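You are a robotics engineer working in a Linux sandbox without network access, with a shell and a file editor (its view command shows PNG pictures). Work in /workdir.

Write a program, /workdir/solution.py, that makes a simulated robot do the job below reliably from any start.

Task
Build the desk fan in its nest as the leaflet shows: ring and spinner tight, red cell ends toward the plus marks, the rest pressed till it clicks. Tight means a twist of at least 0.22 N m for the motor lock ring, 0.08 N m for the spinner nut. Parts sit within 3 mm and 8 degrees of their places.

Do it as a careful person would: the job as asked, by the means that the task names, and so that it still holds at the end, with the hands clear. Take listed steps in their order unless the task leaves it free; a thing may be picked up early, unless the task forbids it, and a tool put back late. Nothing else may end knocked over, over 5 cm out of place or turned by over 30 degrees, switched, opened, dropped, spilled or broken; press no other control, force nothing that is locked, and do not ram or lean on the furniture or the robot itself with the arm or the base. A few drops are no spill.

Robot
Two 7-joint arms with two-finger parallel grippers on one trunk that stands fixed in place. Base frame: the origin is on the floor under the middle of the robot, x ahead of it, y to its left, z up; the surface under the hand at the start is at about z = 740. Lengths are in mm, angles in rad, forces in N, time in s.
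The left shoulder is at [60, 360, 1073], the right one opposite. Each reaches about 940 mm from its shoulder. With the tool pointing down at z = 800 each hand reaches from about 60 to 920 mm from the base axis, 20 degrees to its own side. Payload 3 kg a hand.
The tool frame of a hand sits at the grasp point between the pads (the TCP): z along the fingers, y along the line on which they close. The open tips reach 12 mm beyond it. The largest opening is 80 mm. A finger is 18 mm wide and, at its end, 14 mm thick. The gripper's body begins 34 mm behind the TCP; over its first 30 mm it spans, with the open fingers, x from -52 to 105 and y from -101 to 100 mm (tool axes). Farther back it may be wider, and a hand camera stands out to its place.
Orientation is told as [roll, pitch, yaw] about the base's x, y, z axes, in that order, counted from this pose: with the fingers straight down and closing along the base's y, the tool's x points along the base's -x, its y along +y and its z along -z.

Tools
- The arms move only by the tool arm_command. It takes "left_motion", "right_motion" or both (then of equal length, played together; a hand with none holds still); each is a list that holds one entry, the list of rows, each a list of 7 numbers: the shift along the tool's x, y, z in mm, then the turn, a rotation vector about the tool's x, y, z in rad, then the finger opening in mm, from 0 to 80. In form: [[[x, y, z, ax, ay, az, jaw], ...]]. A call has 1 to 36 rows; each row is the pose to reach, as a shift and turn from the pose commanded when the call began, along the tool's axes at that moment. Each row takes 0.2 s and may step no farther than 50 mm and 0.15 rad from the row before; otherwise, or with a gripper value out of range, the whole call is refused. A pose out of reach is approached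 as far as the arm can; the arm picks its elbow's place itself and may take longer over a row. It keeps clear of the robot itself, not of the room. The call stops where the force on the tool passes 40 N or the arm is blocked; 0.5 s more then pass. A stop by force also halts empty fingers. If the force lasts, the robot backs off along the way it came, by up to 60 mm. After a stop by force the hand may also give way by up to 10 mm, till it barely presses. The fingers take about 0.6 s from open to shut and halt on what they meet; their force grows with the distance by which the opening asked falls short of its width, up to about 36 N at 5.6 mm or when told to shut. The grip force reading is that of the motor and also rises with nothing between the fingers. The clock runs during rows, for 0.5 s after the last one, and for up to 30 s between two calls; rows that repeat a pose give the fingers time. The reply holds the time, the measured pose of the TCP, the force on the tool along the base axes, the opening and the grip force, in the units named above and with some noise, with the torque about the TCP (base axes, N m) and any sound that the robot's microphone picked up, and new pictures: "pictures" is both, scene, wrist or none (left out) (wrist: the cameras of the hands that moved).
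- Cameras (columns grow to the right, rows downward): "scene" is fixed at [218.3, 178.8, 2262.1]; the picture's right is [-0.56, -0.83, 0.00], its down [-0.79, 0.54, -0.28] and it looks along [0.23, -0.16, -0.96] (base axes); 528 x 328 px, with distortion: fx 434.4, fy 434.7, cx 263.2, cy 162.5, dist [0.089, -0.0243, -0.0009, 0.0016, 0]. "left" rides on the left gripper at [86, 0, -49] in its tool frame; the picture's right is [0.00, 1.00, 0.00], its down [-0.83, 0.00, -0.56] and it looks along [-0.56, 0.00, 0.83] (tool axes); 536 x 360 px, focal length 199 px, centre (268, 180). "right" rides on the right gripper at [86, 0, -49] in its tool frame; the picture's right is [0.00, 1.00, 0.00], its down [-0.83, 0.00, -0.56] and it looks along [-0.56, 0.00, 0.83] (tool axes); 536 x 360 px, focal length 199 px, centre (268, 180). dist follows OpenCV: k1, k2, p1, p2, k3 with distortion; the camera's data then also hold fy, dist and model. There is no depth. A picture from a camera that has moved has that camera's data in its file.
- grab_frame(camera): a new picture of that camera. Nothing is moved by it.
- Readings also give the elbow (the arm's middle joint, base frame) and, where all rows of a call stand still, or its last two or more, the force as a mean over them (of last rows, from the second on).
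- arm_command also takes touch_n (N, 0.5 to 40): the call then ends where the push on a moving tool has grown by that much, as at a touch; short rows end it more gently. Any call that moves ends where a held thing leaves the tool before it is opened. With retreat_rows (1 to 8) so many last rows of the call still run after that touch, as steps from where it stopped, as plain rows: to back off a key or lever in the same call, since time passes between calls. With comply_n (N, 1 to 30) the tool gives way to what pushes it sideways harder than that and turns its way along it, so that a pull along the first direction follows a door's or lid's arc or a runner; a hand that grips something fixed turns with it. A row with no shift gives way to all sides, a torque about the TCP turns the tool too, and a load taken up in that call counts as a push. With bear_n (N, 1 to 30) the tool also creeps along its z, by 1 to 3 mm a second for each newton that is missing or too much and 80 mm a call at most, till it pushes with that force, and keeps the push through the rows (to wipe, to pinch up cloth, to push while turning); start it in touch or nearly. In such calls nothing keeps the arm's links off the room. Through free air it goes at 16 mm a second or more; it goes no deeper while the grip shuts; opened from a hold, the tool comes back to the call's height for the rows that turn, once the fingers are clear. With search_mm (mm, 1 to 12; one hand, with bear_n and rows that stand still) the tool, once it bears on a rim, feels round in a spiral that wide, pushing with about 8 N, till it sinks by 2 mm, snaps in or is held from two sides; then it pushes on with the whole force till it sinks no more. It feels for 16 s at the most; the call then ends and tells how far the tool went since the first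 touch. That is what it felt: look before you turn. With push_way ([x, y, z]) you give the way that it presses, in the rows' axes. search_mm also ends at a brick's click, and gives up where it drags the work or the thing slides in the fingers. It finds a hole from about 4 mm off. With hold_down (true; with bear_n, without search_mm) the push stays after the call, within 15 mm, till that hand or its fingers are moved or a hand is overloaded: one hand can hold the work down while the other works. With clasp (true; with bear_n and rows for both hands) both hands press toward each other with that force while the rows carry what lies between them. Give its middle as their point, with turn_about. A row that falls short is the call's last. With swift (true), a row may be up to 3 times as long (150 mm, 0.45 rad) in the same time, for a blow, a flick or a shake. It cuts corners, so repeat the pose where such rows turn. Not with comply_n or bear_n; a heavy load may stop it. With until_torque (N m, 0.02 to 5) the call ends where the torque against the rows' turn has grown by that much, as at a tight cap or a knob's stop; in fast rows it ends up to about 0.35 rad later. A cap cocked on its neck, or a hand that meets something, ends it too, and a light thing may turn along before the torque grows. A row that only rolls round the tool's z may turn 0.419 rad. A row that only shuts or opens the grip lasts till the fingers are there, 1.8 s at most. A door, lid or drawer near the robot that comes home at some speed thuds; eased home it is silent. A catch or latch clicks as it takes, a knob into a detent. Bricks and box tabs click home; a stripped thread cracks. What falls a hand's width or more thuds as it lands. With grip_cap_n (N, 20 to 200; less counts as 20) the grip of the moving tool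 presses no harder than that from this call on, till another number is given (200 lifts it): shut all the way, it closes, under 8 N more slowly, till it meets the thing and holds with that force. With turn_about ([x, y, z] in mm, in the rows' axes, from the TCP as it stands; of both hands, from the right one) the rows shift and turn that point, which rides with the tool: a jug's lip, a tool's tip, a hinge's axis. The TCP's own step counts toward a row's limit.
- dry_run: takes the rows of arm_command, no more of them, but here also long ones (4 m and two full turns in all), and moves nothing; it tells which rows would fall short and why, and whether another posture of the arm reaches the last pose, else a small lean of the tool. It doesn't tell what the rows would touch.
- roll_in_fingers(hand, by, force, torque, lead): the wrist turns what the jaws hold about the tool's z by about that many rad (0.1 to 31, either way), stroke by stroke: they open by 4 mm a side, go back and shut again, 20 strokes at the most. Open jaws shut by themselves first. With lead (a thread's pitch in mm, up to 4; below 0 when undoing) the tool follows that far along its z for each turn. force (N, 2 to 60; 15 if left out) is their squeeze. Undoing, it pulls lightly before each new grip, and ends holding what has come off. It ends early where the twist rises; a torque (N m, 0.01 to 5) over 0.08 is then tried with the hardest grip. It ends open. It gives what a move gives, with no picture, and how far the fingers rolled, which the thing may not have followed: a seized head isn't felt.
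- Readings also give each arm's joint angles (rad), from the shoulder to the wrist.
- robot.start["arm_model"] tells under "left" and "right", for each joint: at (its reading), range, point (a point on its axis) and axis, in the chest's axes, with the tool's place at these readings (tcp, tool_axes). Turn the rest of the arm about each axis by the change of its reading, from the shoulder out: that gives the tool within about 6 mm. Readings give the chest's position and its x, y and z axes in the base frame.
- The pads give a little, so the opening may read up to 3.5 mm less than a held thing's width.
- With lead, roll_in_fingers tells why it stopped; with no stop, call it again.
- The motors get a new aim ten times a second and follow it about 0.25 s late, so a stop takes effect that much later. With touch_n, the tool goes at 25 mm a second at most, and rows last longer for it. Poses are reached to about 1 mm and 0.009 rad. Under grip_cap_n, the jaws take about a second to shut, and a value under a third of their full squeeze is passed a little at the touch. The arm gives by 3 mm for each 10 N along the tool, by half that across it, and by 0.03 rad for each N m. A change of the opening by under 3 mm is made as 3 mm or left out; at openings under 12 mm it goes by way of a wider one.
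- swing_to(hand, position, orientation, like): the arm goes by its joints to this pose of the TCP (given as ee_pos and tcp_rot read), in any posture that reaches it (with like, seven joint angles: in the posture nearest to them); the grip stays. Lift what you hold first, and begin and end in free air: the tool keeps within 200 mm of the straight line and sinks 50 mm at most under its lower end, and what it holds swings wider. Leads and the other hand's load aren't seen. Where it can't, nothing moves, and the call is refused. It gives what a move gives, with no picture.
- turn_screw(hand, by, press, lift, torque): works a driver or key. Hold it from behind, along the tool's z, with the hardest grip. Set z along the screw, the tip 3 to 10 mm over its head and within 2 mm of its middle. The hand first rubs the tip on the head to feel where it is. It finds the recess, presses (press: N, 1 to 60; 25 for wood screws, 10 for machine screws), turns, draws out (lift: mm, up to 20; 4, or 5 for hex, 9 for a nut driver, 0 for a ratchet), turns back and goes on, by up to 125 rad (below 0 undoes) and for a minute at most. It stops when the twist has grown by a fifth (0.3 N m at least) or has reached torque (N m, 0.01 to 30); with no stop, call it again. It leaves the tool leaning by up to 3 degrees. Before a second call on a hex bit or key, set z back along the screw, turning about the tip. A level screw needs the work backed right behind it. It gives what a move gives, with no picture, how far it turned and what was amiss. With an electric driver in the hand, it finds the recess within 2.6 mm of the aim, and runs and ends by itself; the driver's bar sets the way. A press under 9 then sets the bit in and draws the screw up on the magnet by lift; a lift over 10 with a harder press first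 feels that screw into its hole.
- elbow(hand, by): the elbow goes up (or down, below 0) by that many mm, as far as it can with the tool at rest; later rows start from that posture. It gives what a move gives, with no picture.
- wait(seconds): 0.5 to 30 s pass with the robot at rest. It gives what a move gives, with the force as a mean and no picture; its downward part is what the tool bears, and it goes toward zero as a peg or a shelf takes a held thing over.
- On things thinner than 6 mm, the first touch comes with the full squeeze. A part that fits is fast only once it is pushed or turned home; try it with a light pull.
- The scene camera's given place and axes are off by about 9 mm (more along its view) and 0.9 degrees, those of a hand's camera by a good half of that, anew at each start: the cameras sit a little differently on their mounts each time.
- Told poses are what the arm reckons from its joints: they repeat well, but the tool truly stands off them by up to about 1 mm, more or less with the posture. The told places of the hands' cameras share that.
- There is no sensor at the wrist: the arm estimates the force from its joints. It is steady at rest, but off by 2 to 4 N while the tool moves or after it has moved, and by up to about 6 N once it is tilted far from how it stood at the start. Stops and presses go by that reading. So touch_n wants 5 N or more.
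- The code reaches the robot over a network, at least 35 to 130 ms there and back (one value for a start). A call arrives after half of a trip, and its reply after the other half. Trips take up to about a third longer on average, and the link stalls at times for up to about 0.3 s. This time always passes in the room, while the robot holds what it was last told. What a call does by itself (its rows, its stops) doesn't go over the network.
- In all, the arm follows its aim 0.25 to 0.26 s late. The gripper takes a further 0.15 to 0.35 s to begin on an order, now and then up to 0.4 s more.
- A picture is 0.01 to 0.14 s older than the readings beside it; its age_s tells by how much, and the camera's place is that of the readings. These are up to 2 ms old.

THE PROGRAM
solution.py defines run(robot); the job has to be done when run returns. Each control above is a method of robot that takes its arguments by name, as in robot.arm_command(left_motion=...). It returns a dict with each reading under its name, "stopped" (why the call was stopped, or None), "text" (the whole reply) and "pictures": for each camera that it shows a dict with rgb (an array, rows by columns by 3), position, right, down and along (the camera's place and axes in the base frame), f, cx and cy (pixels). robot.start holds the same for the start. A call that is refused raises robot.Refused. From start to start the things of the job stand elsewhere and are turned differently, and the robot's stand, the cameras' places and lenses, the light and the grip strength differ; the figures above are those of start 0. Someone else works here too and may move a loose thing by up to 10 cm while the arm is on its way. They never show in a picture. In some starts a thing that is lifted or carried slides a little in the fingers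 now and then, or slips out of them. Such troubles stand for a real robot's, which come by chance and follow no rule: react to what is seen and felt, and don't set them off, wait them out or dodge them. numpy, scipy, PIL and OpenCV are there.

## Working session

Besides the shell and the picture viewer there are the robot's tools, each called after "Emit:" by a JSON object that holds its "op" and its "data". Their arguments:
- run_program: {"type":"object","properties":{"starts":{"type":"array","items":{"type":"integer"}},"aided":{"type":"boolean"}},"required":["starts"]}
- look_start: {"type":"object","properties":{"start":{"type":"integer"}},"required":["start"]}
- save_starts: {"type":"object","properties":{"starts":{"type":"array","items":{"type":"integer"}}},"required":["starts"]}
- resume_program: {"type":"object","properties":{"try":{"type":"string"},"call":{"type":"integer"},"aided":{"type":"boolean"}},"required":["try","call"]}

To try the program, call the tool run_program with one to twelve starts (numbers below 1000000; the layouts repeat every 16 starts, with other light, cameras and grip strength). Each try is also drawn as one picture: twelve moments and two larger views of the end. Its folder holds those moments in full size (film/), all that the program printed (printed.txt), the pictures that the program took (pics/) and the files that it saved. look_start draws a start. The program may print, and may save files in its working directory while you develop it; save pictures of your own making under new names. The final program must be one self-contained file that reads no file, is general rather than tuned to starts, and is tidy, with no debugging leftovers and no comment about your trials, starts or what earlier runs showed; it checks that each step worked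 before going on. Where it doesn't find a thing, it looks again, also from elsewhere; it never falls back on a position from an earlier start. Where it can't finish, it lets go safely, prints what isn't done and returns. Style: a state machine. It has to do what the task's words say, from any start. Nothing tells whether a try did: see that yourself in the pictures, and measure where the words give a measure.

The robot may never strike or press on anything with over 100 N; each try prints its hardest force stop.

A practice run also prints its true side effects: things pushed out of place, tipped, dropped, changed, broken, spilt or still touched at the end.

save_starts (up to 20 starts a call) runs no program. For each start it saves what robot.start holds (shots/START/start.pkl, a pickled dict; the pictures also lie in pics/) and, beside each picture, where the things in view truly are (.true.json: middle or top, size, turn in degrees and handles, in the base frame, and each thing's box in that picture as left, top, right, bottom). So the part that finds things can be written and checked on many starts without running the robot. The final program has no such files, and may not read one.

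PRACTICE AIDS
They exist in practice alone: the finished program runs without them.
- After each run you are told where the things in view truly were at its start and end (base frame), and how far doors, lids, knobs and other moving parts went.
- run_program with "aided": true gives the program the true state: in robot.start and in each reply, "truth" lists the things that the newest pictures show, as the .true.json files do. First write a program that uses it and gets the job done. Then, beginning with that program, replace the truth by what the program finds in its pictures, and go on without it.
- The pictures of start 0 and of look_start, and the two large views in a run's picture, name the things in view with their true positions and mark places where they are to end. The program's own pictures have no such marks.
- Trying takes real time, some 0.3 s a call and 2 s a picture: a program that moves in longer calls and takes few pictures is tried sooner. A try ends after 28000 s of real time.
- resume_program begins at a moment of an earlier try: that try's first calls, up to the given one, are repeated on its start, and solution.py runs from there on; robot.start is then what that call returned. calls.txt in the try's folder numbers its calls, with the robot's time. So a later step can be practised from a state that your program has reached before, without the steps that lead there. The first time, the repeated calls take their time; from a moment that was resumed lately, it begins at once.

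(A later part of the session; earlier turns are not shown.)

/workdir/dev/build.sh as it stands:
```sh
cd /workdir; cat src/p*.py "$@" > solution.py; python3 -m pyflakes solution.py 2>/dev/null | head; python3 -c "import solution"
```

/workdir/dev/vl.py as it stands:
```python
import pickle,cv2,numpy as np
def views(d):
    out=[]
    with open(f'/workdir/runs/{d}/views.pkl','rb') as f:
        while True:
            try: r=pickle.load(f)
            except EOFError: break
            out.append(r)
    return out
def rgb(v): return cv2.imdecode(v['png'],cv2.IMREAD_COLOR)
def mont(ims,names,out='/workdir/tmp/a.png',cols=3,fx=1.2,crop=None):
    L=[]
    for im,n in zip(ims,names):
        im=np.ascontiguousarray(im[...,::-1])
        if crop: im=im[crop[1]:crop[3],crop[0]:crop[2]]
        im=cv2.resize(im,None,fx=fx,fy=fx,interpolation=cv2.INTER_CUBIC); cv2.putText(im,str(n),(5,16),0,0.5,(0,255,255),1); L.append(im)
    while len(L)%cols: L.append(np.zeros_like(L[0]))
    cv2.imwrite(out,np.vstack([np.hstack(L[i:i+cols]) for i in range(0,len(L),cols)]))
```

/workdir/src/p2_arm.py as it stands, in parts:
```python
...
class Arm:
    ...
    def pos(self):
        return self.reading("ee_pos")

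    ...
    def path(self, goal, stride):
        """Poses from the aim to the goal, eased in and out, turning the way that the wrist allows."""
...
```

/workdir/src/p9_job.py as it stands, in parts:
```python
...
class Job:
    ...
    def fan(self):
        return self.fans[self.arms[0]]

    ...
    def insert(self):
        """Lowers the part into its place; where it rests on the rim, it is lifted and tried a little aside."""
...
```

Emit:
{"op": "run_program", "data": {"starts": [1,2,4,8], "aided": true}}

```text
start 1: the program ran to its end; ended at 342 s after 162 calls; force stops 0; side effects: none; picture: runs/035_start1/film.png
truly, at the start (base frame, mm): fan motor middle [772.0, 66.0, 769.0], turned -24.0 degrees; fan propeller middle [690.0, -89.0, 750.0], turned -167.0 degrees; front guard middle [715.0, 393.0, 763.0], turned 18.0 degrees; speed board middle [465.0, -181.0, 756.0], turned -74.0 degrees; motor lock ring middle [811.0, -125.0, 750.0], turned -109.0 degrees; spinner nut middle [518.0, -119.0, 747.0], turned -62.0 degrees; centre cap middle [543.0, 615.0, 745.0], turned -66.0 degrees; retaining cap middle [568.0, 463.0, 746.0], turned 109.0 degrees; retaining cap middle [421.0, 207.0, 746.0], turned -1.0 degrees; retaining cap middle [495.0, 424.0, 746.0], turned -135.0 degrees; retaining cap middle [421.0, 13.0, 746.0], turned 161.0 degrees; battery cell middle [652.0, -275.0, 749.0], turned -104.0 degrees; battery cell middle [525.0, -26.0, 749.0], turned -19.0 degrees; foot cover middle [477.0, 527.0, 750.0], turned -174.0 degrees; speed knob middle [409.0, 373.0, 748.0], turned 116.0 degrees; desk fan body middle [598.0, 130.0, 773.0], turned -90.0 degrees
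truly, at the end (base frame, mm): fan motor middle [652.0, 117.0, 768.0], turned 76.0 degrees; fan propeller middle [631.0, 134.0, 782.0], turned -134.0 degrees; front guard middle [715.0, 393.0, 763.0], turned 18.0 degrees; speed board middle [465.0, -181.0, 756.0], turned -74.0 degrees; motor lock ring middle [653.0, 78.0, 788.0], turned -120.0 degrees; spinner nut middle [518.0, -119.0, 747.0], turned -62.0 degrees; retaining cap middle [568.0, 463.0, 746.0], turned 109.0 degrees; retaining cap middle [495.0, 424.0, 746.0], turned -135.0 degrees; battery cell middle [652.0, -275.0, 749.0], turned -104.0 degrees; battery cell middle [525.0, -26.0, 749.0], turned -19.0 degrees; foot cover middle [477.0, 527.0, 750.0], turned -174.0 degrees; speed knob middle [409.0, 373.0, 748.0], turned 116.0 degrees
Not done: spinner nut, front guard, retaining cap, retaining cap, retaining cap, retaining cap, centre cap, battery cell, battery cell, speed board, foot cover, speed knob
clock 342.5 calls 162

start 2: the program ran to its end; ended at 351 s after 164 calls; force stops 0; side effects: none; picture: runs/035_start2/film.png
truly, at the start (base frame, mm): fan motor middle [493.0, -249.0, 769.0], turned -58.0 degrees; fan propeller middle [731.0, -146.0, 750.0], turned -19.0 degrees; front guard middle [638.0, 311.0, 763.0], turned -83.0 degrees; speed board middle [759.0, -305.0, 756.0], turned -28.0 degrees; motor lock ring middle [498.0, -128.0, 750.0], turned 37.0 degrees; spinner nut middle [420.0, -102.0, 747.0], turned 152.0 degrees; centre cap middle [418.0, 392.0, 745.0], turned 155.0 degrees; retaining cap middle [748.0, 294.0, 746.0], turned 164.0 degrees; retaining cap middle [619.0, -89.0, 746.0], turned 26.0 degrees; retaining cap middle [518.0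, 231.0, 746.0], turned -104.0 degrees; battery cell middle [483.0, -394.0, 749.0], turned -30.0 degrees; battery cell middle [439.0, -299.0, 749.0], turned -82.0 degrees; foot cover middle [632.0, 519.0, 750.0], turned -111.0 degrees; speed knob middle [512.0, 284.0, 748.0], turned -72.0 degrees; desk fan body middle [598.0, 80.0, 773.0], turned -90.0 degrees; desk fan cell holder middle [565.0, -265.0, 745.0], turned -90.0 degrees
truly, at the end (base frame, mm): fan motor middle [630.0, 62.0, 791.0], turned -89.0 degrees; fan propeller middle [697.0, -30.0, 770.0], turned -9.0 degrees; front guard middle [638.0, 311.0, 763.0], turned -83.0 degrees; speed board middle [759.0, -305.0, 756.0], turned -28.0 degrees; motor lock ring middle [553.0, -2.0, 764.0], turned -60.0 degrees; spinner nut middle [420.0, -102.0, 747.0], turned 152.0 degrees; centre cap middle [418.0, 392.0, 745.0], turned 155.0 degrees; retaining cap middle [457.0, 317.0, 746.0], turned 174.0 degrees; retaining cap middle [748.0, 294.0, 746.0], turned 164.0 degrees; retaining cap middle [619.0, -89.0, 746.0], turned 26.0 degrees; retaining cap middle [518.0, 231.0, 746.0], turned -104.0 degrees; battery cell middle [483.0, -394.0, 749.0], turned -30.0 degrees; battery cell middle [439.0, -299.0, 749.0], turned -82.0 degrees; foot cover middle [632.0, 519.0, 750.0], turned -111.0 degrees; speed knob middle [512.0, 284.0, 748.0], turned -72.0 degrees
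Not done: spinner nut, front guard, retaining cap, retaining cap, retaining cap, retaining cap, centre cap, battery cell, battery cell, speed board, foot cover, speed knob
clock 350.7 calls 164

start 4: the program ran to its end; ended at 343 s after 163 calls; force stops 0; side effects: none; picture: runs/035_start4/film.png
truly, at the start (base frame, mm): fan motor middle [465.0, -244.0, 769.0], turned 104.0 degrees; fan propeller middle [655.0, -250.0, 750.0], turned -90.0 degrees; front guard middle [566.0, 212.0, 763.0], turned -82.0 degrees; speed board middle [778.0, -325.0, 756.0], turned 37.0 degrees; motor lock ring middle [592.0, -461.0, 750.0], turned -83.0 degrees; spinner nut middle [378.0, -336.0, 747.0], turned 53.0 degrees; centre cap middle [439.0, 225.0, 745.0], turned -46.0 degrees; retaining cap middle [350.0, 38.0, 746.0], turned 111.0 degrees; retaining cap middle [389.0, -167.0, 746.0], turned -139.0 degrees; retaining cap middle [357.0, 92.0, 746.0], turned 72.0 degrees; retaining cap middle [685.0, 326.0, 746.0], turned 17.0 degrees; battery cell middle [746.0, -164.0, 749.0], turned -97.0 degrees; battery cell middle [426.0, -464.0, 749.0], turned -115.0 degrees; foot cover middle [505.0, 411.0, 750.0], turned 155.0 degrees; speed knob middle [352.0, 149.0, 748.0], turned 42.0 degrees; desk fan cell holder middle [515.0, -365.0, 745.0], turned -90.0 degrees
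truly, at the end (base frame, mm): fan motor middle [527.0, -129.0, 775.0], turned 97.0 degrees; fan propeller middle [607.0, -140.0, 772.0], turned -113.0 degrees; front guard middle [566.0, 212.0, 763.0], turned -82.0 degrees; speed board middle [778.0, -325.0, 756.0], turned 37.0 degrees; motor lock ring middle [589.0, -172.0, 750.0], turned 52.0 degrees; spinner nut middle [378.0, -336.0, 747.0], turned 53.0 degrees; centre cap middle [439.0, 225.0, 745.0], turned -46.0 degrees; retaining cap middle [350.0, 38.0, 746.0], turned 111.0 degrees; retaining cap middle [389.0, -167.0, 746.0], turned -139.0 degrees; retaining cap middle [357.0, 92.0, 746.0], turned 72.0 degrees; retaining cap middle [685.0, 326.0, 746.0], turned 17.0 degrees; battery cell middle [746.0, -164.0, 749.0], turned -97.0 degrees; battery cell middle [426.0, -464.0, 749.0], turned -115.0 degrees; foot cover middle [505.0, 411.0, 750.0], turned 155.0 degrees; speed knob middle [352.0, 149.0, 748.0], turned 42.0 degrees; desk fan cell holder middle [515.0, -365.0, 745.0], turned -90.0 degrees
Not done: spinner nut, front guard, retaining cap, retaining cap, retaining cap, retaining cap, centre cap, battery cell, battery cell, speed board, foot cover, speed knob
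clock 343.1 calls 163

start 8: the program ran to its end; ended at 346 s after 163 calls; force stops 0; side effects: none; picture: runs/035_start8/film.png
truly, at the start (base frame, mm): fan motor middle [429.0, -135.0, 769.0], turned 79.0 degrees; fan propeller middle [741.0, -112.0, 750.0], turned -29.0 degrees; front guard middle [709.0, 360.0, 763.0], turned -92.0 degrees; speed board middle [559.0, -40.0, 756.0], turned -59.0 degrees; motor lock ring middle [434.0, 69.0, 750.0], turned 60.0 degrees; spinner nut middle [448.0, -208.0, 747.0], turned -68.0 degrees; centre cap middle [421.0, 355.0, 745.0], turned 147.0 degrees; retaining cap middle [487.0, 474.0, 746.0], turned -13.0 degrees; retaining cap middle [554.0, 280.0, 746.0], turned 178.0 degrees; retaining cap middle [518.0, 427.0, 746.0], turned -177.0 degrees; retaining cap middle [406.0, 444.0, 746.0], turned -60.0 degrees; battery cell middle [603.0, -353.0, 749.0], turned -37.0 degrees; battery cell middle [754.0, -313.0, 749.0], turned -62.0 degrees; foot cover middle [651.0, 497.0, 750.0], turned -2.0 degrees; speed knob middle [481.0, 263.0, 748.0], turned 29.0 degrees; desk fan body middle [598.0, 130.0, 773.0], turned -90.0 degrees
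truly, at the end (base frame, mm): fan motor middle [609.0, 98.0, 778.0], turned 19.0 degrees; front guard middle [709.0, 360.0, 763.0], turned -92.0 degrees; speed board middle [559.0, -40.0, 756.0], turned -59.0 degrees; motor lock ring middle [591.0, 12.0, 756.0], turned 0.0 degrees; spinner nut middle [448.0, -208.0, 747.0], turned -68.0 degrees; centre cap middle [421.0, 355.0, 745.0], turned 147.0 degrees; retaining cap middle [487.0, 474.0, 746.0], turned -13.0 degrees; retaining cap middle [554.0, 280.0, 746.0], turned 178.0 degrees; retaining cap middle [518.0, 427.0, 746.0], turned -177.0 degrees; retaining cap middle [406.0, 444.0, 746.0], turned -60.0 degrees; battery cell middle [603.0, -353.0, 749.0], turned -37.0 degrees; battery cell middle [754.0, -313.0, 749.0], turned -62.0 degrees; foot cover middle [651.0, 497.0, 750.0], turned -2.0 degrees; speed knob middle [481.0, 263.0, 748.0], turned 29.0 degrees
Not done: spinner nut, front guard, retaining cap, retaining cap, retaining cap, retaining cap, centre cap, battery cell, battery cell, speed board, foot cover, speed knob
clock 345.7 calls 163
```

```bash
cd /workdir; grep -h "DROP\|LANDED\|failed" runs/035*/trace.txt; cat > tmp/showdrop.py <<'E'
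import sys,glob,os; sys.path.insert(0,'/workdir/dev')
from vl import *
ims=[];names=[]
for d in sorted(glob.glob('/workdir/runs/'+sys.argv[1]+'*')):
    d=os.path.basename(d); V=views(d); seen={}
    for v in V:
        if v['tag'].startswith('coarse'): seen.setdefault(v['ndone'],[]).append(v)
    for k,vs in seen.items():
        if len(sys.argv)>2 and str(k) not in sys.argv[2:]: continue
        v=vs[len(vs)//2]; ims.append(rgb(v)[0:300,88:448]); names.append(d[9:]+' '+v['tag'][7:])
mont(ims,names,cols=4,fx=1.0)
E
python3 tmp/showdrop.py 035
```

```text
# DROP fan motor [ 21. -10.  71.]
# LANDED fan motor [ 16. -13.  28.] tilt 85 [746.0, 789.0]
# DROP motor lock ring [ 33. -51.  79.]
# LANDED motor lock ring [ 31. -48.  55.] tilt 8 [780.0, 810.0]
# DROP fan propeller [ 14. -59.  79.]
# LANDED fan propeller [-5.  4. 42.] tilt 25 [740.0, 823.0]
# DROP fan motor [ -8. -16.  71.]
# LANDED fan motor [ -5. -17.  51.] tilt 0 [762.0, 820.0]
# DROP motor lock ring [-39. -60.  79.]
# LANDED motor lock ring [-82. -81.  24.] tilt 162 [743.0, 784.0]
# DROP fan propeller [ 36. -88.  79.]
# LANDED fan propeller [  62. -109.   30.] tilt 26 [723.0, 817.0]
# DROP fan motor [ -58. -110.   71.]
# LANDED fan motor [ -58. -110.   35.] tilt 0 [746.0, 804.0]
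# DROP motor lock ring [  2. -90.  79.]
# LANDED motor lock ring [   4. -152.   10.] tilt 180 [740.0, 760.0]
# DROP fan propeller [ 29. -91.  79.]
# LANDED fan propeller [  22. -121.   32.] tilt 27 [724.0, 820.0]
# DROP fan motor [-41. -52.  71.]
# LANDED fan motor [-26. -31.  38.] tilt 0 [749.0, 807.0]
# DROP motor lock ring [-98. -31.  79.]
# LANDED motor lock ring [ -44. -118.   16.] tilt 13 [740.0, 772.0]
# DROP fan propeller [ 16. -39.  79.]
# LANDED fan propeller [ 24. -27.  56.] tilt 44 [745.0, 846.0]
```

View /workdir/tmp/a.png

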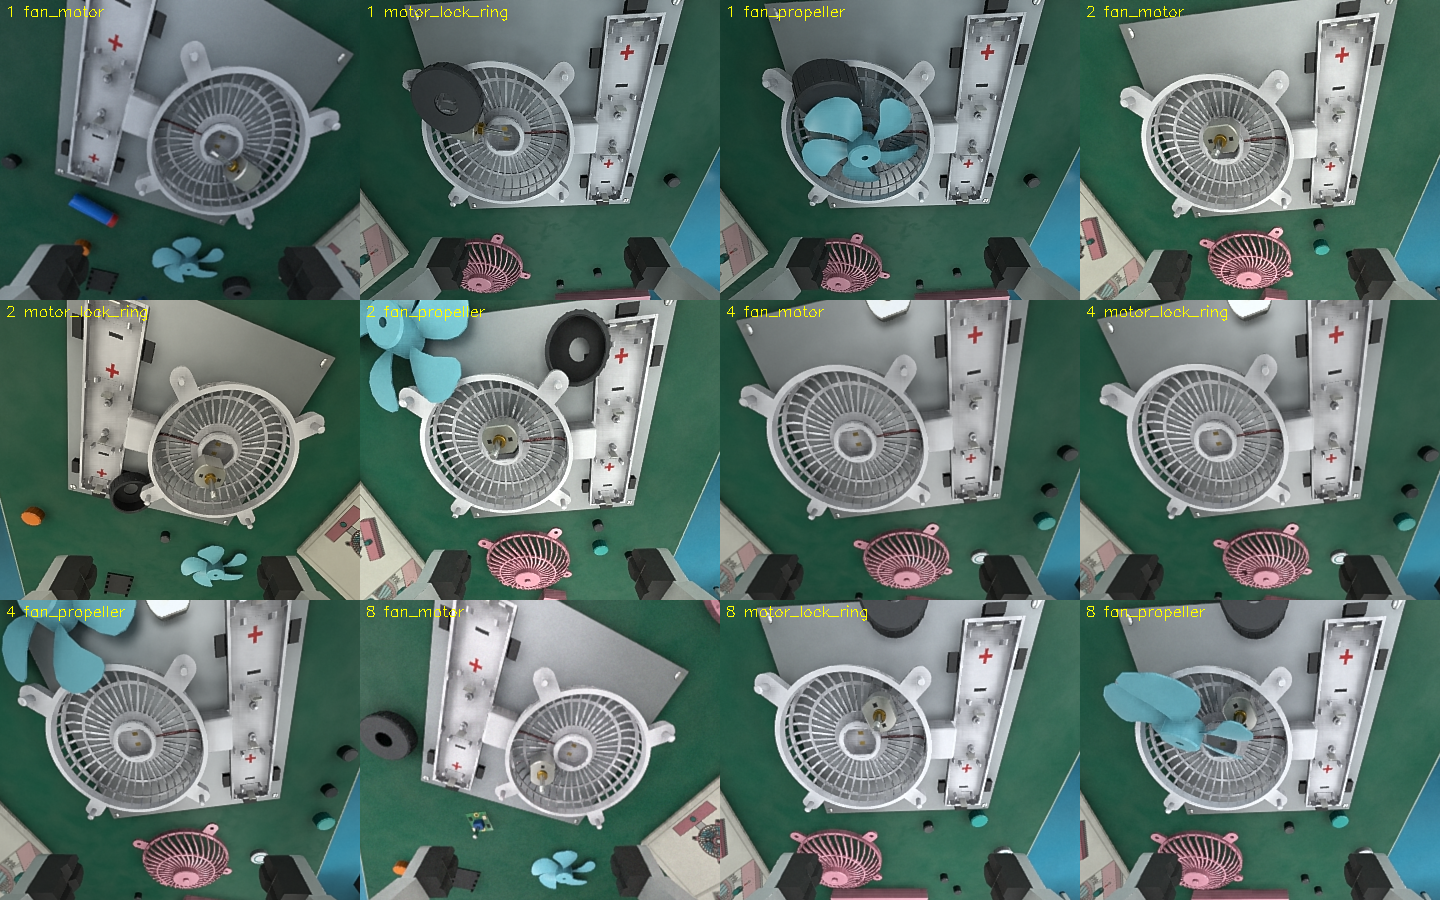

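```bash
cd /workdir; (cat tmp/dropdata.py; cat <<'E'
MODES=[(5,7,9,10,11,12,13,14)]
_setup=setup
def setup(s):
    if hasattr(s,'rng'): return
    _setup(s)
    y=round(s.fan.pos[1]/50); x=round(s.fan.pos[0]/50)
    if y<=1: s.mode=(3,4)
STEPS=tuple(replace(st,thread=(st.thread[0],0.05,st.thread[2])) if st.thread else st for st in STEPS)
E
) > tmp/dd.py; sh dev/build.sh dev/trace.py tmp/dd.py
```

```text
(no output)
```

Emit:
{"op": "run_program", "data": {"starts": [0,1,2,3,4,7,8,10], "aided": true}}

```text
start 0: the program ran to its end; ended at 770 s after 281 calls; force stops 0; side effects: none; picture: runs/036_start0/film.png
truly, at the start (base frame, mm): fan motor middle [481.0, -200.0, 769.0], turned -37.0 degrees; fan propeller middle [781.0, -308.0, 750.0], turned -28.0 degrees; front guard middle [743.0, 258.0, 763.0], turned -1.0 degrees; speed board middle [515.0, -441.0, 756.0], turned -13.0 degrees; motor lock ring middle [473.0, 69.0, 750.0], turned 131.0 degrees; spinner nut middle [549.0, -358.0, 747.0], turned 152.0 degrees; centre cap middle [477.0, 180.0, 745.0], turned -65.0 degrees; retaining cap middle [511.0, -25.0, 746.0], turned -92.0 degrees; retaining cap middle [586.0, 197.0, 746.0], turned 98.0 degrees; retaining cap middle [637.0, -156.0, 746.0], turned -41.0 degrees; retaining cap middle [569.0, 269.0, 746.0], turned -85.0 degrees; battery cell middle [685.0, -174.0, 749.0], turned -89.0 degrees; battery cell middle [452.0, -63.0, 749.0], turned -47.0 degrees; foot cover middle [628.0, 484.0, 750.0], turned -102.0 degrees; speed knob middle [625.0, 307.0, 748.0], turned -134.0 degrees; desk fan body middle [648.0, 30.0, 773.0], turned -90.0 degrees
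truly, at the end (base frame, mm): fan motor middle [685.0, 29.0, 778.0], turned -90.0 degrees; fan propeller middle [688.0, 29.0, 789.0], turned 1.0 degrees; front guard middle [706.0, 108.0, 795.0], turned -4.0 degrees; speed board middle [515.0, -441.0, 756.0], turned -13.0 degrees; motor lock ring middle [685.0, 29.0, 768.0], turned -90.0 degrees; spinner nut middle [641.0, -181.0, 753.0], turned 36.0 degrees; centre cap middle [477.0, 180.0, 745.0], turned -65.0 degrees; retaining cap middle [511.0, -25.0, 746.0], turned -92.0 degrees; retaining cap middle [586.0, 197.0, 746.0], turned 98.0 degrees; retaining cap middle [637.0, -156.0, 746.0], turned -41.0 degrees; retaining cap middle [569.0, 269.0, 746.0], turned -85.0 degrees; battery cell middle [685.0, -174.0, 749.0], turned -90.0 degrees; battery cell middle [452.0, -63.0, 749.0], turned -47.0 degrees; foot cover middle [628.0, 484.0, 750.0], turned -102.0 degrees; speed knob middle [625.0, 307.0, 748.0], turned -134.0 degrees; desk fan cell holder middle [615.0, -315.0, 745.0], turned -90.0 degrees
motor lock ring: it does not sit right, and is taken out again
Not done: retaining cap, retaining cap, retaining cap, retaining cap, centre cap, battery cell, battery cell, speed board, foot cover, speed knob
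clock 770.2 calls 281

start 1: the program ran to its end; ended at 1455 s after 524 calls; force stops 0; side effects: none; picture: runs/036_start1/film.png
truly, at the start (base frame, mm): fan motor middle [772.0, 66.0, 769.0], turned -24.0 degrees; fan propeller middle [690.0, -89.0, 750.0], turned -167.0 degrees; front guard middle [715.0, 393.0, 763.0], turned 18.0 degrees; speed board middle [465.0, -181.0, 756.0], turned -74.0 degrees; motor lock ring middle [811.0, -125.0, 750.0], turned -109.0 degrees; spinner nut middle [518.0, -119.0, 747.0], turned -62.0 degrees; centre cap middle [543.0, 615.0, 745.0], turned -66.0 degrees; retaining cap middle [568.0, 463.0, 746.0], turned 109.0 degrees; retaining cap middle [421.0, 207.0, 746.0], turned -1.0 degrees; retaining cap middle [495.0, 424.0, 746.0], turned -135.0 degrees; retaining cap middle [421.0, 13.0, 746.0], turned 161.0 degrees; battery cell middle [652.0, -275.0, 749.0], turned -104.0 degrees; battery cell middle [525.0, -26.0, 749.0], turned -19.0 degrees; foot cover middle [477.0, 527.0, 750.0], turned -174.0 degrees; speed knob middle [409.0, 373.0, 748.0], turned 116.0 degrees; desk fan body middle [598.0, 130.0, 773.0], turned -90.0 degrees
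truly, at the end (base frame, mm): fan propeller middle [634.0, 127.0, 789.0], turned -121.0 degrees; front guard middle [635.0, 130.0, 809.0], turned 0.0 degrees; speed board middle [481.0, -6.0, 756.0], turned 7.0 degrees; centre cap middle [601.0, 284.0, 745.0], turned -113.0 degrees; battery cell middle [583.0, -22.0, 749.0], turned 93.0 degrees; battery cell middle [586.0, 47.0, 755.0], turned -68.0 degrees; foot cover middle [495.0, 249.0, 764.0], turned 111.0 degrees; speed knob middle [225.0, 7.0, 54.0], turned 103.0 degrees
The fan is built.
clock 1454.8 calls 524

start 2: the program ran to its end; ended at 1978 s after 598 calls; force stops 0; side effects: desk cell1 on the floor; picture: runs/036_start2/film.png
truly, at the start (base frame, mm): fan motor middle [493.0, -249.0, 769.0], turned -58.0 degrees; fan propeller middle [731.0, -146.0, 750.0], turned -19.0 degrees; front guard middle [638.0, 311.0, 763.0], turned -83.0 degrees; speed board middle [759.0, -305.0, 756.0], turned -28.0 degrees; motor lock ring middle [498.0, -128.0, 750.0], turned 37.0 degrees; spinner nut middle [420.0, -102.0, 747.0], turned 152.0 degrees; centre cap middle [418.0, 392.0, 745.0], turned 155.0 degrees; retaining cap middle [748.0, 294.0, 746.0], turned 164.0 degrees; retaining cap middle [619.0, -89.0, 746.0], turned 26.0 degrees; retaining cap middle [518.0, 231.0, 746.0], turned -104.0 degrees; battery cell middle [483.0, -394.0, 749.0], turned -30.0 degrees; battery cell middle [439.0, -299.0, 749.0], turned -82.0 degrees; foot cover middle [632.0, 519.0, 750.0], turned -111.0 degrees; speed knob middle [512.0, 284.0, 748.0], turned -72.0 degrees; desk fan body middle [598.0, 80.0, 773.0], turned -90.0 degrees; desk fan cell holder middle [565.0, -265.0, 745.0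], turned -90.0 degrees
truly, at the end (base frame, mm): fan propeller middle [638.0, 79.0, 788.0], turned -5.0 degrees; front guard middle [636.0, 78.0, 809.0], turned -90.0 degrees; speed board middle [550.0, 23.0, 756.0], turned -43.0 degrees; motor lock ring middle [635.0, 79.0, 766.0], turned -1.0 degrees; spinner nut middle [635.0, 79.0, 806.0], turned -175.0 degrees; centre cap middle [596.0, 166.0, 751.0], turned 142.0 degrees; retaining cap middle [574.0, 18.0, 797.0], turned 144.0 degrees; retaining cap middle [704.0, 157.0, 752.0], turned 177.0 degrees; retaining cap middle [697.0, 17.0, 797.0], turned 26.0 degrees; battery cell middle [526.0, 10.0, 765.0], turned -78.0 degrees; battery cell middle [317.0, -22.0, 9.0], turned -54.0 degrees; foot cover middle [541.0, 195.0, 769.0], turned -100.0 degrees; speed knob middle [513.0, 127.0, 801.0], turned -85.0 degrees
motor lock ring: it does not sit right, and is taken out again
The fan is built.
clock 1978.3 calls 598

start 3: the program ran to its end; ended at 705 s after 240 calls; force stops 0; side effects: none; picture: runs/036_start3/film.png
truly, at the start (base frame, mm): fan motor middle [584.0, -191.0, 769.0], turned 47.0 degrees; fan propeller middle [853.0, -239.0, 750.0], turned -10.0 degrees; front guard middle [781.0, 219.0, 763.0], turned 85.0 degrees; speed board middle [892.0, -356.0, 756.0], turned 59.0 degrees; motor lock ring middle [505.0, -222.0, 750.0], turned 90.0 degrees; spinner nut middle [734.0, -416.0, 747.0], turned -26.0 degrees; centre cap middle [589.0, 182.0, 745.0], turned 112.0 degrees; retaining cap middle [651.0, 209.0, 746.0], turned -37.0 degrees; retaining cap middle [855.0, 99.0, 746.0], turned 172.0 degrees; retaining cap middle [513.0, 172.0, 746.0], turned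 -36.0 degrees; retaining cap middle [509.0, 25.0, 746.0], turned -150.0 degrees; battery cell middle [522.0, -132.0, 749.0], turned 61.0 degrees; battery cell middle [604.0, -290.0, 749.0], turned -92.0 degrees; foot cover middle [757.0, 446.0, 750.0], turned -73.0 degrees; speed knob middle [544.0, 235.0, 748.0], turned 44.0 degrees; desk fan cell holder middle [665.0, -365.0, 745.0], turned -90.0 degrees
truly, at the end (base frame, mm): fan motor middle [736.0, -20.0, 778.0], turned 91.0 degrees; fan propeller middle [738.0, -19.0, 788.0], turned 20.0 degrees; front guard middle [754.0, 81.0, 790.0], turned 88.0 degrees; speed board middle [892.0, -356.0, 756.0], turned 59.0 degrees; motor lock ring middle [735.0, -20.0, 767.0], turned -66.0 degrees; spinner nut middle [737.0, -92.0, 793.0], turned -9.0 degrees; centre cap middle [589.0, 182.0, 745.0], turned 112.0 degrees; retaining cap middle [651.0, 209.0, 746.0], turned -37.0 degrees; retaining cap middle [855.0, 99.0, 746.0], turned 172.0 degrees; retaining cap middle [513.0, 172.0, 746.0], turned -36.0 degrees; battery cell middle [522.0, -132.0, 749.0], turned 61.0 degrees; battery cell middle [604.0, -290.0, 749.0], turned -92.0 degrees; foot cover middle [757.0, 446.0, 750.0], turned -73.0 degrees; speed knob middle [544.0, 235.0, 748.0], turned 44.0 degrees; desk fan cell holder middle [665.0, -365.0, 745.0], turned -90.0 degrees
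spinner nut: it is not where it was seen
Not done: retaining cap, retaining cap, retaining cap, retaining cap, centre cap, battery cell, battery cell, speed board, foot cover, speed knob
clock 704.9 calls 240

start 4: the program ran to its end; ended at 829 s after 283 calls; force stops 0; side effects: none; picture: runs/036_start4/film.png
truly, at the start (base frame, mm): fan motor middle [465.0, -244.0, 769.0], turned 104.0 degrees; fan propeller middle [655.0, -250.0, 750.0], turned -90.0 degrees; front guard middle [566.0, 212.0, 763.0], turned -82.0 degrees; speed board middle [778.0, -325.0, 756.0], turned 37.0 degrees; motor lock ring middle [592.0, -461.0, 750.0], turned -83.0 degrees; spinner nut middle [378.0, -336.0, 747.0], turned 53.0 degrees; centre cap middle [439.0, 225.0, 745.0], turned -46.0 degrees; retaining cap middle [350.0, 38.0, 746.0], turned 111.0 degrees; retaining cap middle [389.0, -167.0, 746.0], turned -139.0 degrees; retaining cap middle [357.0, 92.0, 746.0], turned 72.0 degrees; retaining cap middle [685.0, 326.0, 746.0], turned 17.0 degrees; battery cell middle [746.0, -164.0, 749.0], turned -97.0 degrees; battery cell middle [426.0, -464.0, 749.0], turned -115.0 degrees; foot cover middle [505.0, 411.0, 750.0], turned 155.0 degrees; speed knob middle [352.0, 149.0, 748.0], turned 42.0 degrees; desk fan cell holder middle [515.0, -365.0, 745.0], turned -90.0 degrees
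truly, at the end (base frame, mm): fan motor middle [586.0, -21.0, 778.0], turned 88.0 degrees; fan propeller middle [588.0, -24.0, 788.0], turned -75.0 degrees; front guard middle [575.0, 100.0, 795.0], turned -87.0 degrees; speed board middle [778.0, -325.0, 756.0], turned 37.0 degrees; motor lock ring middle [585.0, -21.0, 768.0], turned -110.0 degrees; spinner nut middle [514.0, -119.0, 753.0], turned -21.0 degrees; centre cap middle [439.0, 225.0, 745.0], turned -46.0 degrees; retaining cap middle [350.0, 38.0, 746.0], turned 111.0 degrees; retaining cap middle [389.0, -167.0, 746.0], turned -139.0 degrees; retaining cap middle [357.0, 92.0, 746.0], turned 72.0 degrees; retaining cap middle [685.0, 326.0, 746.0], turned 17.0 degrees; battery cell middle [746.0, -164.0, 749.0], turned -97.0 degrees; battery cell middle [426.0, -464.0, 749.0], turned -115.0 degrees; foot cover middle [505.0, 411.0, 750.0], turned 155.0 degrees; speed knob middle [352.0, 149.0, 748.0], turned 42.0 degrees; desk fan cell holder middle [515.0, -365.0, 745.0], turned -90.0 degrees
motor lock ring: it does not sit right, and is taken out again
Not done: retaining cap, retaining cap, retaining cap, retaining cap, centre cap, battery cell, battery cell, speed board, foot cover, speed knob
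clock 828.5 calls 283

start 7: the program ran to its end; ended at 1677 s after 550 calls; force stops 0; side effects: desk cell1 on the floor; picture: runs/036_start7/film.png
truly, at the start (base frame, mm): fan motor middle [462.0, 121.0, 769.0], turned 121.0 degrees; fan propeller middle [702.0, -30.0, 750.0], turned -75.0 degrees; front guard middle [785.0, 408.0, 763.0], turned -68.0 degrees; speed board middle [748.0, -153.0, 756.0], turned -75.0 degrees; motor lock ring middle [867.0, -184.0, 750.0], turned -15.0 degrees; spinner nut middle [730.0, -227.0, 747.0], turned -99.0 degrees; centre cap middle [592.0, 432.0, 745.0], turned 73.0 degrees; retaining cap middle [498.0, 375.0, 746.0], turned 96.0 degrees; retaining cap middle [483.0, 204.0, 746.0], turned -133.0 degrees; retaining cap middle [512.0, 519.0, 746.0], turned -153.0 degrees; retaining cap middle [485.0, 475.0, 746.0], turned 79.0 degrees; battery cell middle [829.0, 61.0, 749.0], turned 32.0 degrees; battery cell middle [504.0, -67.0, 749.0], turned 54.0 degrees; foot cover middle [596.0, 593.0, 750.0], turned -71.0 degrees; speed knob middle [734.0, 559.0, 748.0], turned -134.0 degrees; desk fan cell holder middle [615.0, -165.0, 745.0], turned -90.0 degrees
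truly, at the end (base frame, mm): fan propeller middle [687.0, 175.0, 788.0], turned -60.0 degrees; front guard middle [685.0, 178.0, 809.0], turned -90.0 degrees; speed board middle [662.0, 16.0, 750.0], turned 179.0 degrees; motor lock ring middle [685.0, 178.0, 766.0], turned 3.0 degrees; spinner nut middle [685.0, 178.0, 806.0], turned -71.0 degrees; centre cap middle [628.0, 344.0, 745.0], turned 70.0 degrees; retaining cap middle [746.0, 116.0, 797.0], turned 81.0 degrees; retaining cap middle [600.0, 204.0, 752.0], turned -138.0 degrees; retaining cap middle [623.0, 117.0, 797.0], turned 162.0 degrees; retaining cap middle [832.0, 228.0, 748.0], turned -20.0 degrees; battery cell middle [635.0, 288.0, 755.0], turned -34.0 degrees; battery cell middle [449.0, 175.0, 9.0], turned 24.0 degrees; foot cover middle [560.0, 249.0, 768.0], turned -93.0 degrees; speed knob middle [602.0, 231.0, 753.0], turned -99.0 degrees
The fan is built.
clock 1677.1 calls 550

start 8: the program ran to its end; ended at 1806 s after 620 calls; force stops 1, the hardest at 42 N; side effects: df knob on the floor; picture: runs/036_start8/film.png
truly, at the start (base frame, mm): fan motor middle [429.0, -135.0, 769.0], turned 79.0 degrees; fan propeller middle [741.0, -112.0, 750.0], turned -29.0 degrees; front guard middle [709.0, 360.0, 763.0], turned -92.0 degrees; speed board middle [559.0, -40.0, 756.0], turned -59.0 degrees; motor lock ring middle [434.0, 69.0, 750.0], turned 60.0 degrees; spinner nut middle [448.0, -208.0, 747.0], turned -68.0 degrees; centre cap middle [421.0, 355.0, 745.0], turned 147.0 degrees; retaining cap middle [487.0, 474.0, 746.0], turned -13.0 degrees; retaining cap middle [554.0, 280.0, 746.0], turned 178.0 degrees; retaining cap middle [518.0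, 427.0, 746.0], turned -177.0 degrees; retaining cap middle [406.0, 444.0, 746.0], turned -60.0 degrees; battery cell middle [603.0, -353.0, 749.0], turned -37.0 degrees; battery cell middle [754.0, -313.0, 749.0], turned -62.0 degrees; foot cover middle [651.0, 497.0, 750.0], turned -2.0 degrees; speed knob middle [481.0, 263.0, 748.0], turned 29.0 degrees; desk fan body middle [598.0, 130.0, 773.0], turned -90.0 degrees
truly, at the end (base frame, mm): fan propeller middle [638.0, 132.0, 788.0], turned 29.0 degrees; front guard middle [636.0, 130.0, 809.0], turned -90.0 degrees; speed board middle [532.0, 64.0, 774.0], turned -77.0 degrees; motor lock ring middle [636.0, 130.0, 768.0], turned -63.0 degrees; centre cap middle [607.0, 154.0, 822.0], turned 133.0 degrees; retaining cap middle [548.0, 254.0, 746.0], turned 120.0 degrees; retaining cap middle [697.0, 68.0, 797.0], turned 153.0 degrees; retaining cap middle [574.0, 68.0, 797.0], turned -105.0 degrees; battery cell middle [664.0, -5.0, 753.0], turned -106.0 degrees; battery cell middle [574.0, 72.0, 755.0], turned -60.0 degrees; foot cover middle [518.0, 214.0, 771.0], turned -87.0 degrees
motor lock ring: it does not sit right, and is taken out again
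speed knob: the left hand was stopped: stopped in row 1 (left hand): the force on the tool passed its limit at 42 N (the readings are from after the stop); the commanded pose is now the measured one
The fan is built.
clock 1805.5 calls 620

start 10: the program ran to its end; ended at 2274 s after 695 calls; force stops 0; side effects: none; picture: runs/036_start10/film.png
truly, at the start (base frame, mm): fan motor middle [418.0, -44.0, 769.0], turned -61.0 degrees; fan propeller middle [767.0, -171.0, 750.0], turned 170.0 degrees; front guard middle [692.0, 234.0, 763.0], turned 96.0 degrees; speed board middle [472.0, -132.0, 756.0], turned -3.0 degrees; motor lock ring middle [415.0, 69.0, 750.0], turned 27.0 degrees; spinner nut middle [566.0, -229.0, 747.0], turned 154.0 degrees; centre cap middle [398.0, 185.0, 745.0], turned -4.0 degrees; retaining cap middle [451.0, 390.0, 746.0], turned -25.0 degrees; retaining cap middle [382.0, 7.0, 746.0], turned -119.0 degrees; retaining cap middle [495.0, -193.0, 746.0], turned -51.0 degrees; retaining cap middle [544.0, 254.0, 746.0], turned 17.0 degrees; battery cell middle [787.0, -350.0, 749.0], turned -60.0 degrees; battery cell middle [420.0, -310.0, 749.0], turned 46.0 degrees; foot cover middle [648.0, 387.0, 750.0], turned 9.0 degrees; speed knob middle [651.0, 495.0, 748.0], turned 52.0 degrees; desk fan cell holder middle [565.0, -315.0, 745.0], turned -90.0 degrees
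truly, at the end (base frame, mm): fan motor middle [636.0, 30.0, 778.0], turned -89.0 degrees; fan propeller middle [633.0, 29.0, 789.0], turned -174.0 degrees; front guard middle [643.0, 55.0, 809.0], turned 91.0 degrees; speed board middle [472.0, -132.0, 756.0], turned -3.0 degrees; motor lock ring middle [635.0, 30.0, 767.0], turned 46.0 degrees; spinner nut middle [597.0, 17.0, 762.0], turned -153.0 degrees; retaining cap middle [451.0, 390.0, 746.0], turned -25.0 degrees; retaining cap middle [495.0, -193.0, 746.0], turned -51.0 degrees; retaining cap middle [544.0, 254.0, 746.0], turned 17.0 degrees; battery cell middle [787.0, -350.0, 749.0], turned -60.0 degrees; battery cell middle [420.0, -310.0, 749.0], turned 46.0 degrees; foot cover middle [648.0, 387.0, 750.0], turned 9.0 degrees; speed knob middle [651.0, 495.0, 748.0], turned 52.0 degrees; desk fan cell holder middle [565.0, -315.0, 745.0], turned -90.0 degrees
motor lock ring: it does not sit right, and is taken out again
motor lock ring: it does not sit right, and is taken out again
motor lock ring: it does not sit right, and is taken out again
motor lock ring: it does not sit right, and is taken out again
motor lock ring: it does not sit right, and is taken out again
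motor lock ring: it does not sit right, and is taken out again
Not done: retaining cap, retaining cap, retaining cap, retaining cap, centre cap, battery cell, battery cell, speed board, foot cover, speed knob
clock 2273.7 calls 695
```

```bash
cd /workdir; grep -h "DROP\|LANDED\|failed" runs/036*/trace.txt | paste - - | cut -c1-140; python3 tmp/showdrop.py 036 3 4 12 13
```

```text
# DROP spinner nut [ -42. -118.   79.]	# LANDED spinner nut [ -43. -210.   13.] tilt 90 [735.0, 771.0]
# DROP front guard [19. 75. 85.]	# LANDED front guard [21. 79. 55.] tilt 24 [737.0, 853.0]
# DROP retaining cap [25. 63. 91.]	# LANDED retaining cap [100. 212.   6.] tilt 180 [740.0, 753.0]
# DROP retaining cap [-71.  90.  84.]	# LANDED retaining cap [-72.  90.  12.] tilt 0 [746.0, 759.0]
# DROP centre cap [ -9.  47. 104.]	# LANDED centre cap [-35. 154.   5.] tilt 0 [740.0, 749.0]
# DROP battery cell [ -73. -108.   75.]	# LANDED battery cell [-50. -83.  15.] tilt 168 [745.0, 766.0]
# DROP battery cell [ -69. -124.   88.]	# LANDED battery cell [ -53. -152.    9.] tilt 105 [738.0, 760.0]
# DROP speed board [-139. -100.   66.]	# LANDED speed board [-155. -136.   16.] tilt 0 [740.0, 772.0]
# DROP foot cover [-145.  119.  108.]	# LANDED foot cover [-141.  119.   24.] tilt 8 [740.0, 788.0]
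# DROP speed knob [-163.   94.   66.]	# LANDED speed knob [-411. -123. -686.] tilt 0 [46.0, 61.0]
# DROP spinner nut [ -7. -28.  79.]	# LANDED spinner nut [-38. -12.  22.] tilt 90 [747.0, 777.0]
# DROP front guard [ 8. 29. 85.]	# LANDED front guard [ 8. 25. 69.] tilt 0 [786.0, 833.0]
# DROP retaining cap [67. 79. 84.]	# LANDED retaining cap [-118.  153.    6.] tilt 0 [740.0, 753.0]
# DROP retaining cap [-80.  92.  84.]	# LANDED retaining cap [-80.  92.  12.] tilt 0 [746.0, 759.0]
# DROP centre cap [-51.  73. 104.]	# LANDED centre cap [-39.  88.  11.] tilt 180 [746.0, 755.0]
# DROP battery cell [-134. -106.   75.]	# LANDED battery cell [-377. -137. -709.] tilt 123 [-2.0, 63.0]
# DROP battery cell [-130.  -78.   76.]	# LANDED battery cell [-106.  -67.   25.] tilt 159 [747.0, 783.0]
# DROP speed board [-86. -60.  84.]	# LANDED speed board [-85. -55.  16.] tilt 121 [730.0, 783.0]
# DROP foot cover [-93. 117. 109.]	# LANDED foot cover [-94. 117.  29.] tilt 11 [740.0, 798.0]
# DROP speed knob [-124.   41.   64.]	# LANDED speed knob [-122.   48.   61.] tilt 11 [790.0, 811.0]
# DROP spinner nut [  3. -73.  79.]	# LANDED spinner nut [  1. -72.  53.] tilt 0 [786.0, 800.0]
# DROP front guard [18. 94. 85.]	# LANDED front guard [ 18. 101.  50.] tilt 22 [738.0, 843.0]
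# DROP spinner nut [ -69. -105.   79.]	# LANDED spinner nut [-71. -99.  13.] tilt 0 [746.0, 760.0]
# DROP front guard [ -9. 113.  85.]	# LANDED front guard [-10. 120.  55.] tilt 28 [738.0, 852.0]
# DROP retaining cap [-91.  40.  98.]	# LANDED retaining cap [-85.  31.  12.] tilt 0 [746.0, 759.0]
# DROP retaining cap [-71.  77.  84.]	# LANDED retaining cap [-85.  31.  12.] tilt 0 [746.0, 759.0]
# DROP centre cap [-17.  45. 104.]	# LANDED centre cap [-57. 165.   5.] tilt 0 [740.0, 749.0]
# DROP battery cell [-133.  -92.   75.]	# LANDED battery cell [ 146. -117.    9.] tilt 0 [740.0, 758.0]
# DROP battery cell [-78.  99.  76.]	# LANDED battery cell [-49. 109.  15.] tilt 158 [743.0, 767.0]
# DROP speed board [ -53. -123.   84.]	# LANDED speed board [ -21. -163.   10.] tilt 121 [724.0, 777.0]
# DROP foot cover [-119.   65.  108.]	# LANDED foot cover [-124.   70.   28.] tilt 4 [751.0, 785.0]
# DROP speed knob [-102.   49.   75.]	# LANDED speed knob [-82.  52.  13.] tilt 180 [746.0, 761.0]
# DROP retaining cap [21. 87. 84.]	# LANDED retaining cap [10. 92. 14.] tilt 90 [745.0, 763.0]
# DROP retaining cap [-74. 101.  84.]	# LANDED retaining cap [-92. 124.   6.] tilt 180 [740.0, 753.0]
# DROP centre cap [-29.  30. 104.]	# LANDED centre cap [-31.  30.  81.] tilt 6 [815.0, 827.0]
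# DROP battery cell [-111. -112.   75.]	# LANDED battery cell [  30. -135.   13.] tilt 145 [737.0, 769.0]
# DROP battery cell [-63. -65.  91.]	# LANDED battery cell [-61. -58.  15.] tilt 22 [743.0, 767.0]
# DROP speed board [-104.  -68.   76.]	# LANDED speed board [-104.  -67.   34.] tilt 6 [756.0, 793.0]
# DROP foot cover [-107.   73.  109.]	# LANDED foot cover [-119.   84.   31.] tilt 12 [740.0, 802.0]
# DROP speed knob [-150.  109.   64.]	# LANDED speed knob [ 344. 1496. -728.] tilt 90 [-3.0, 27.0]
```

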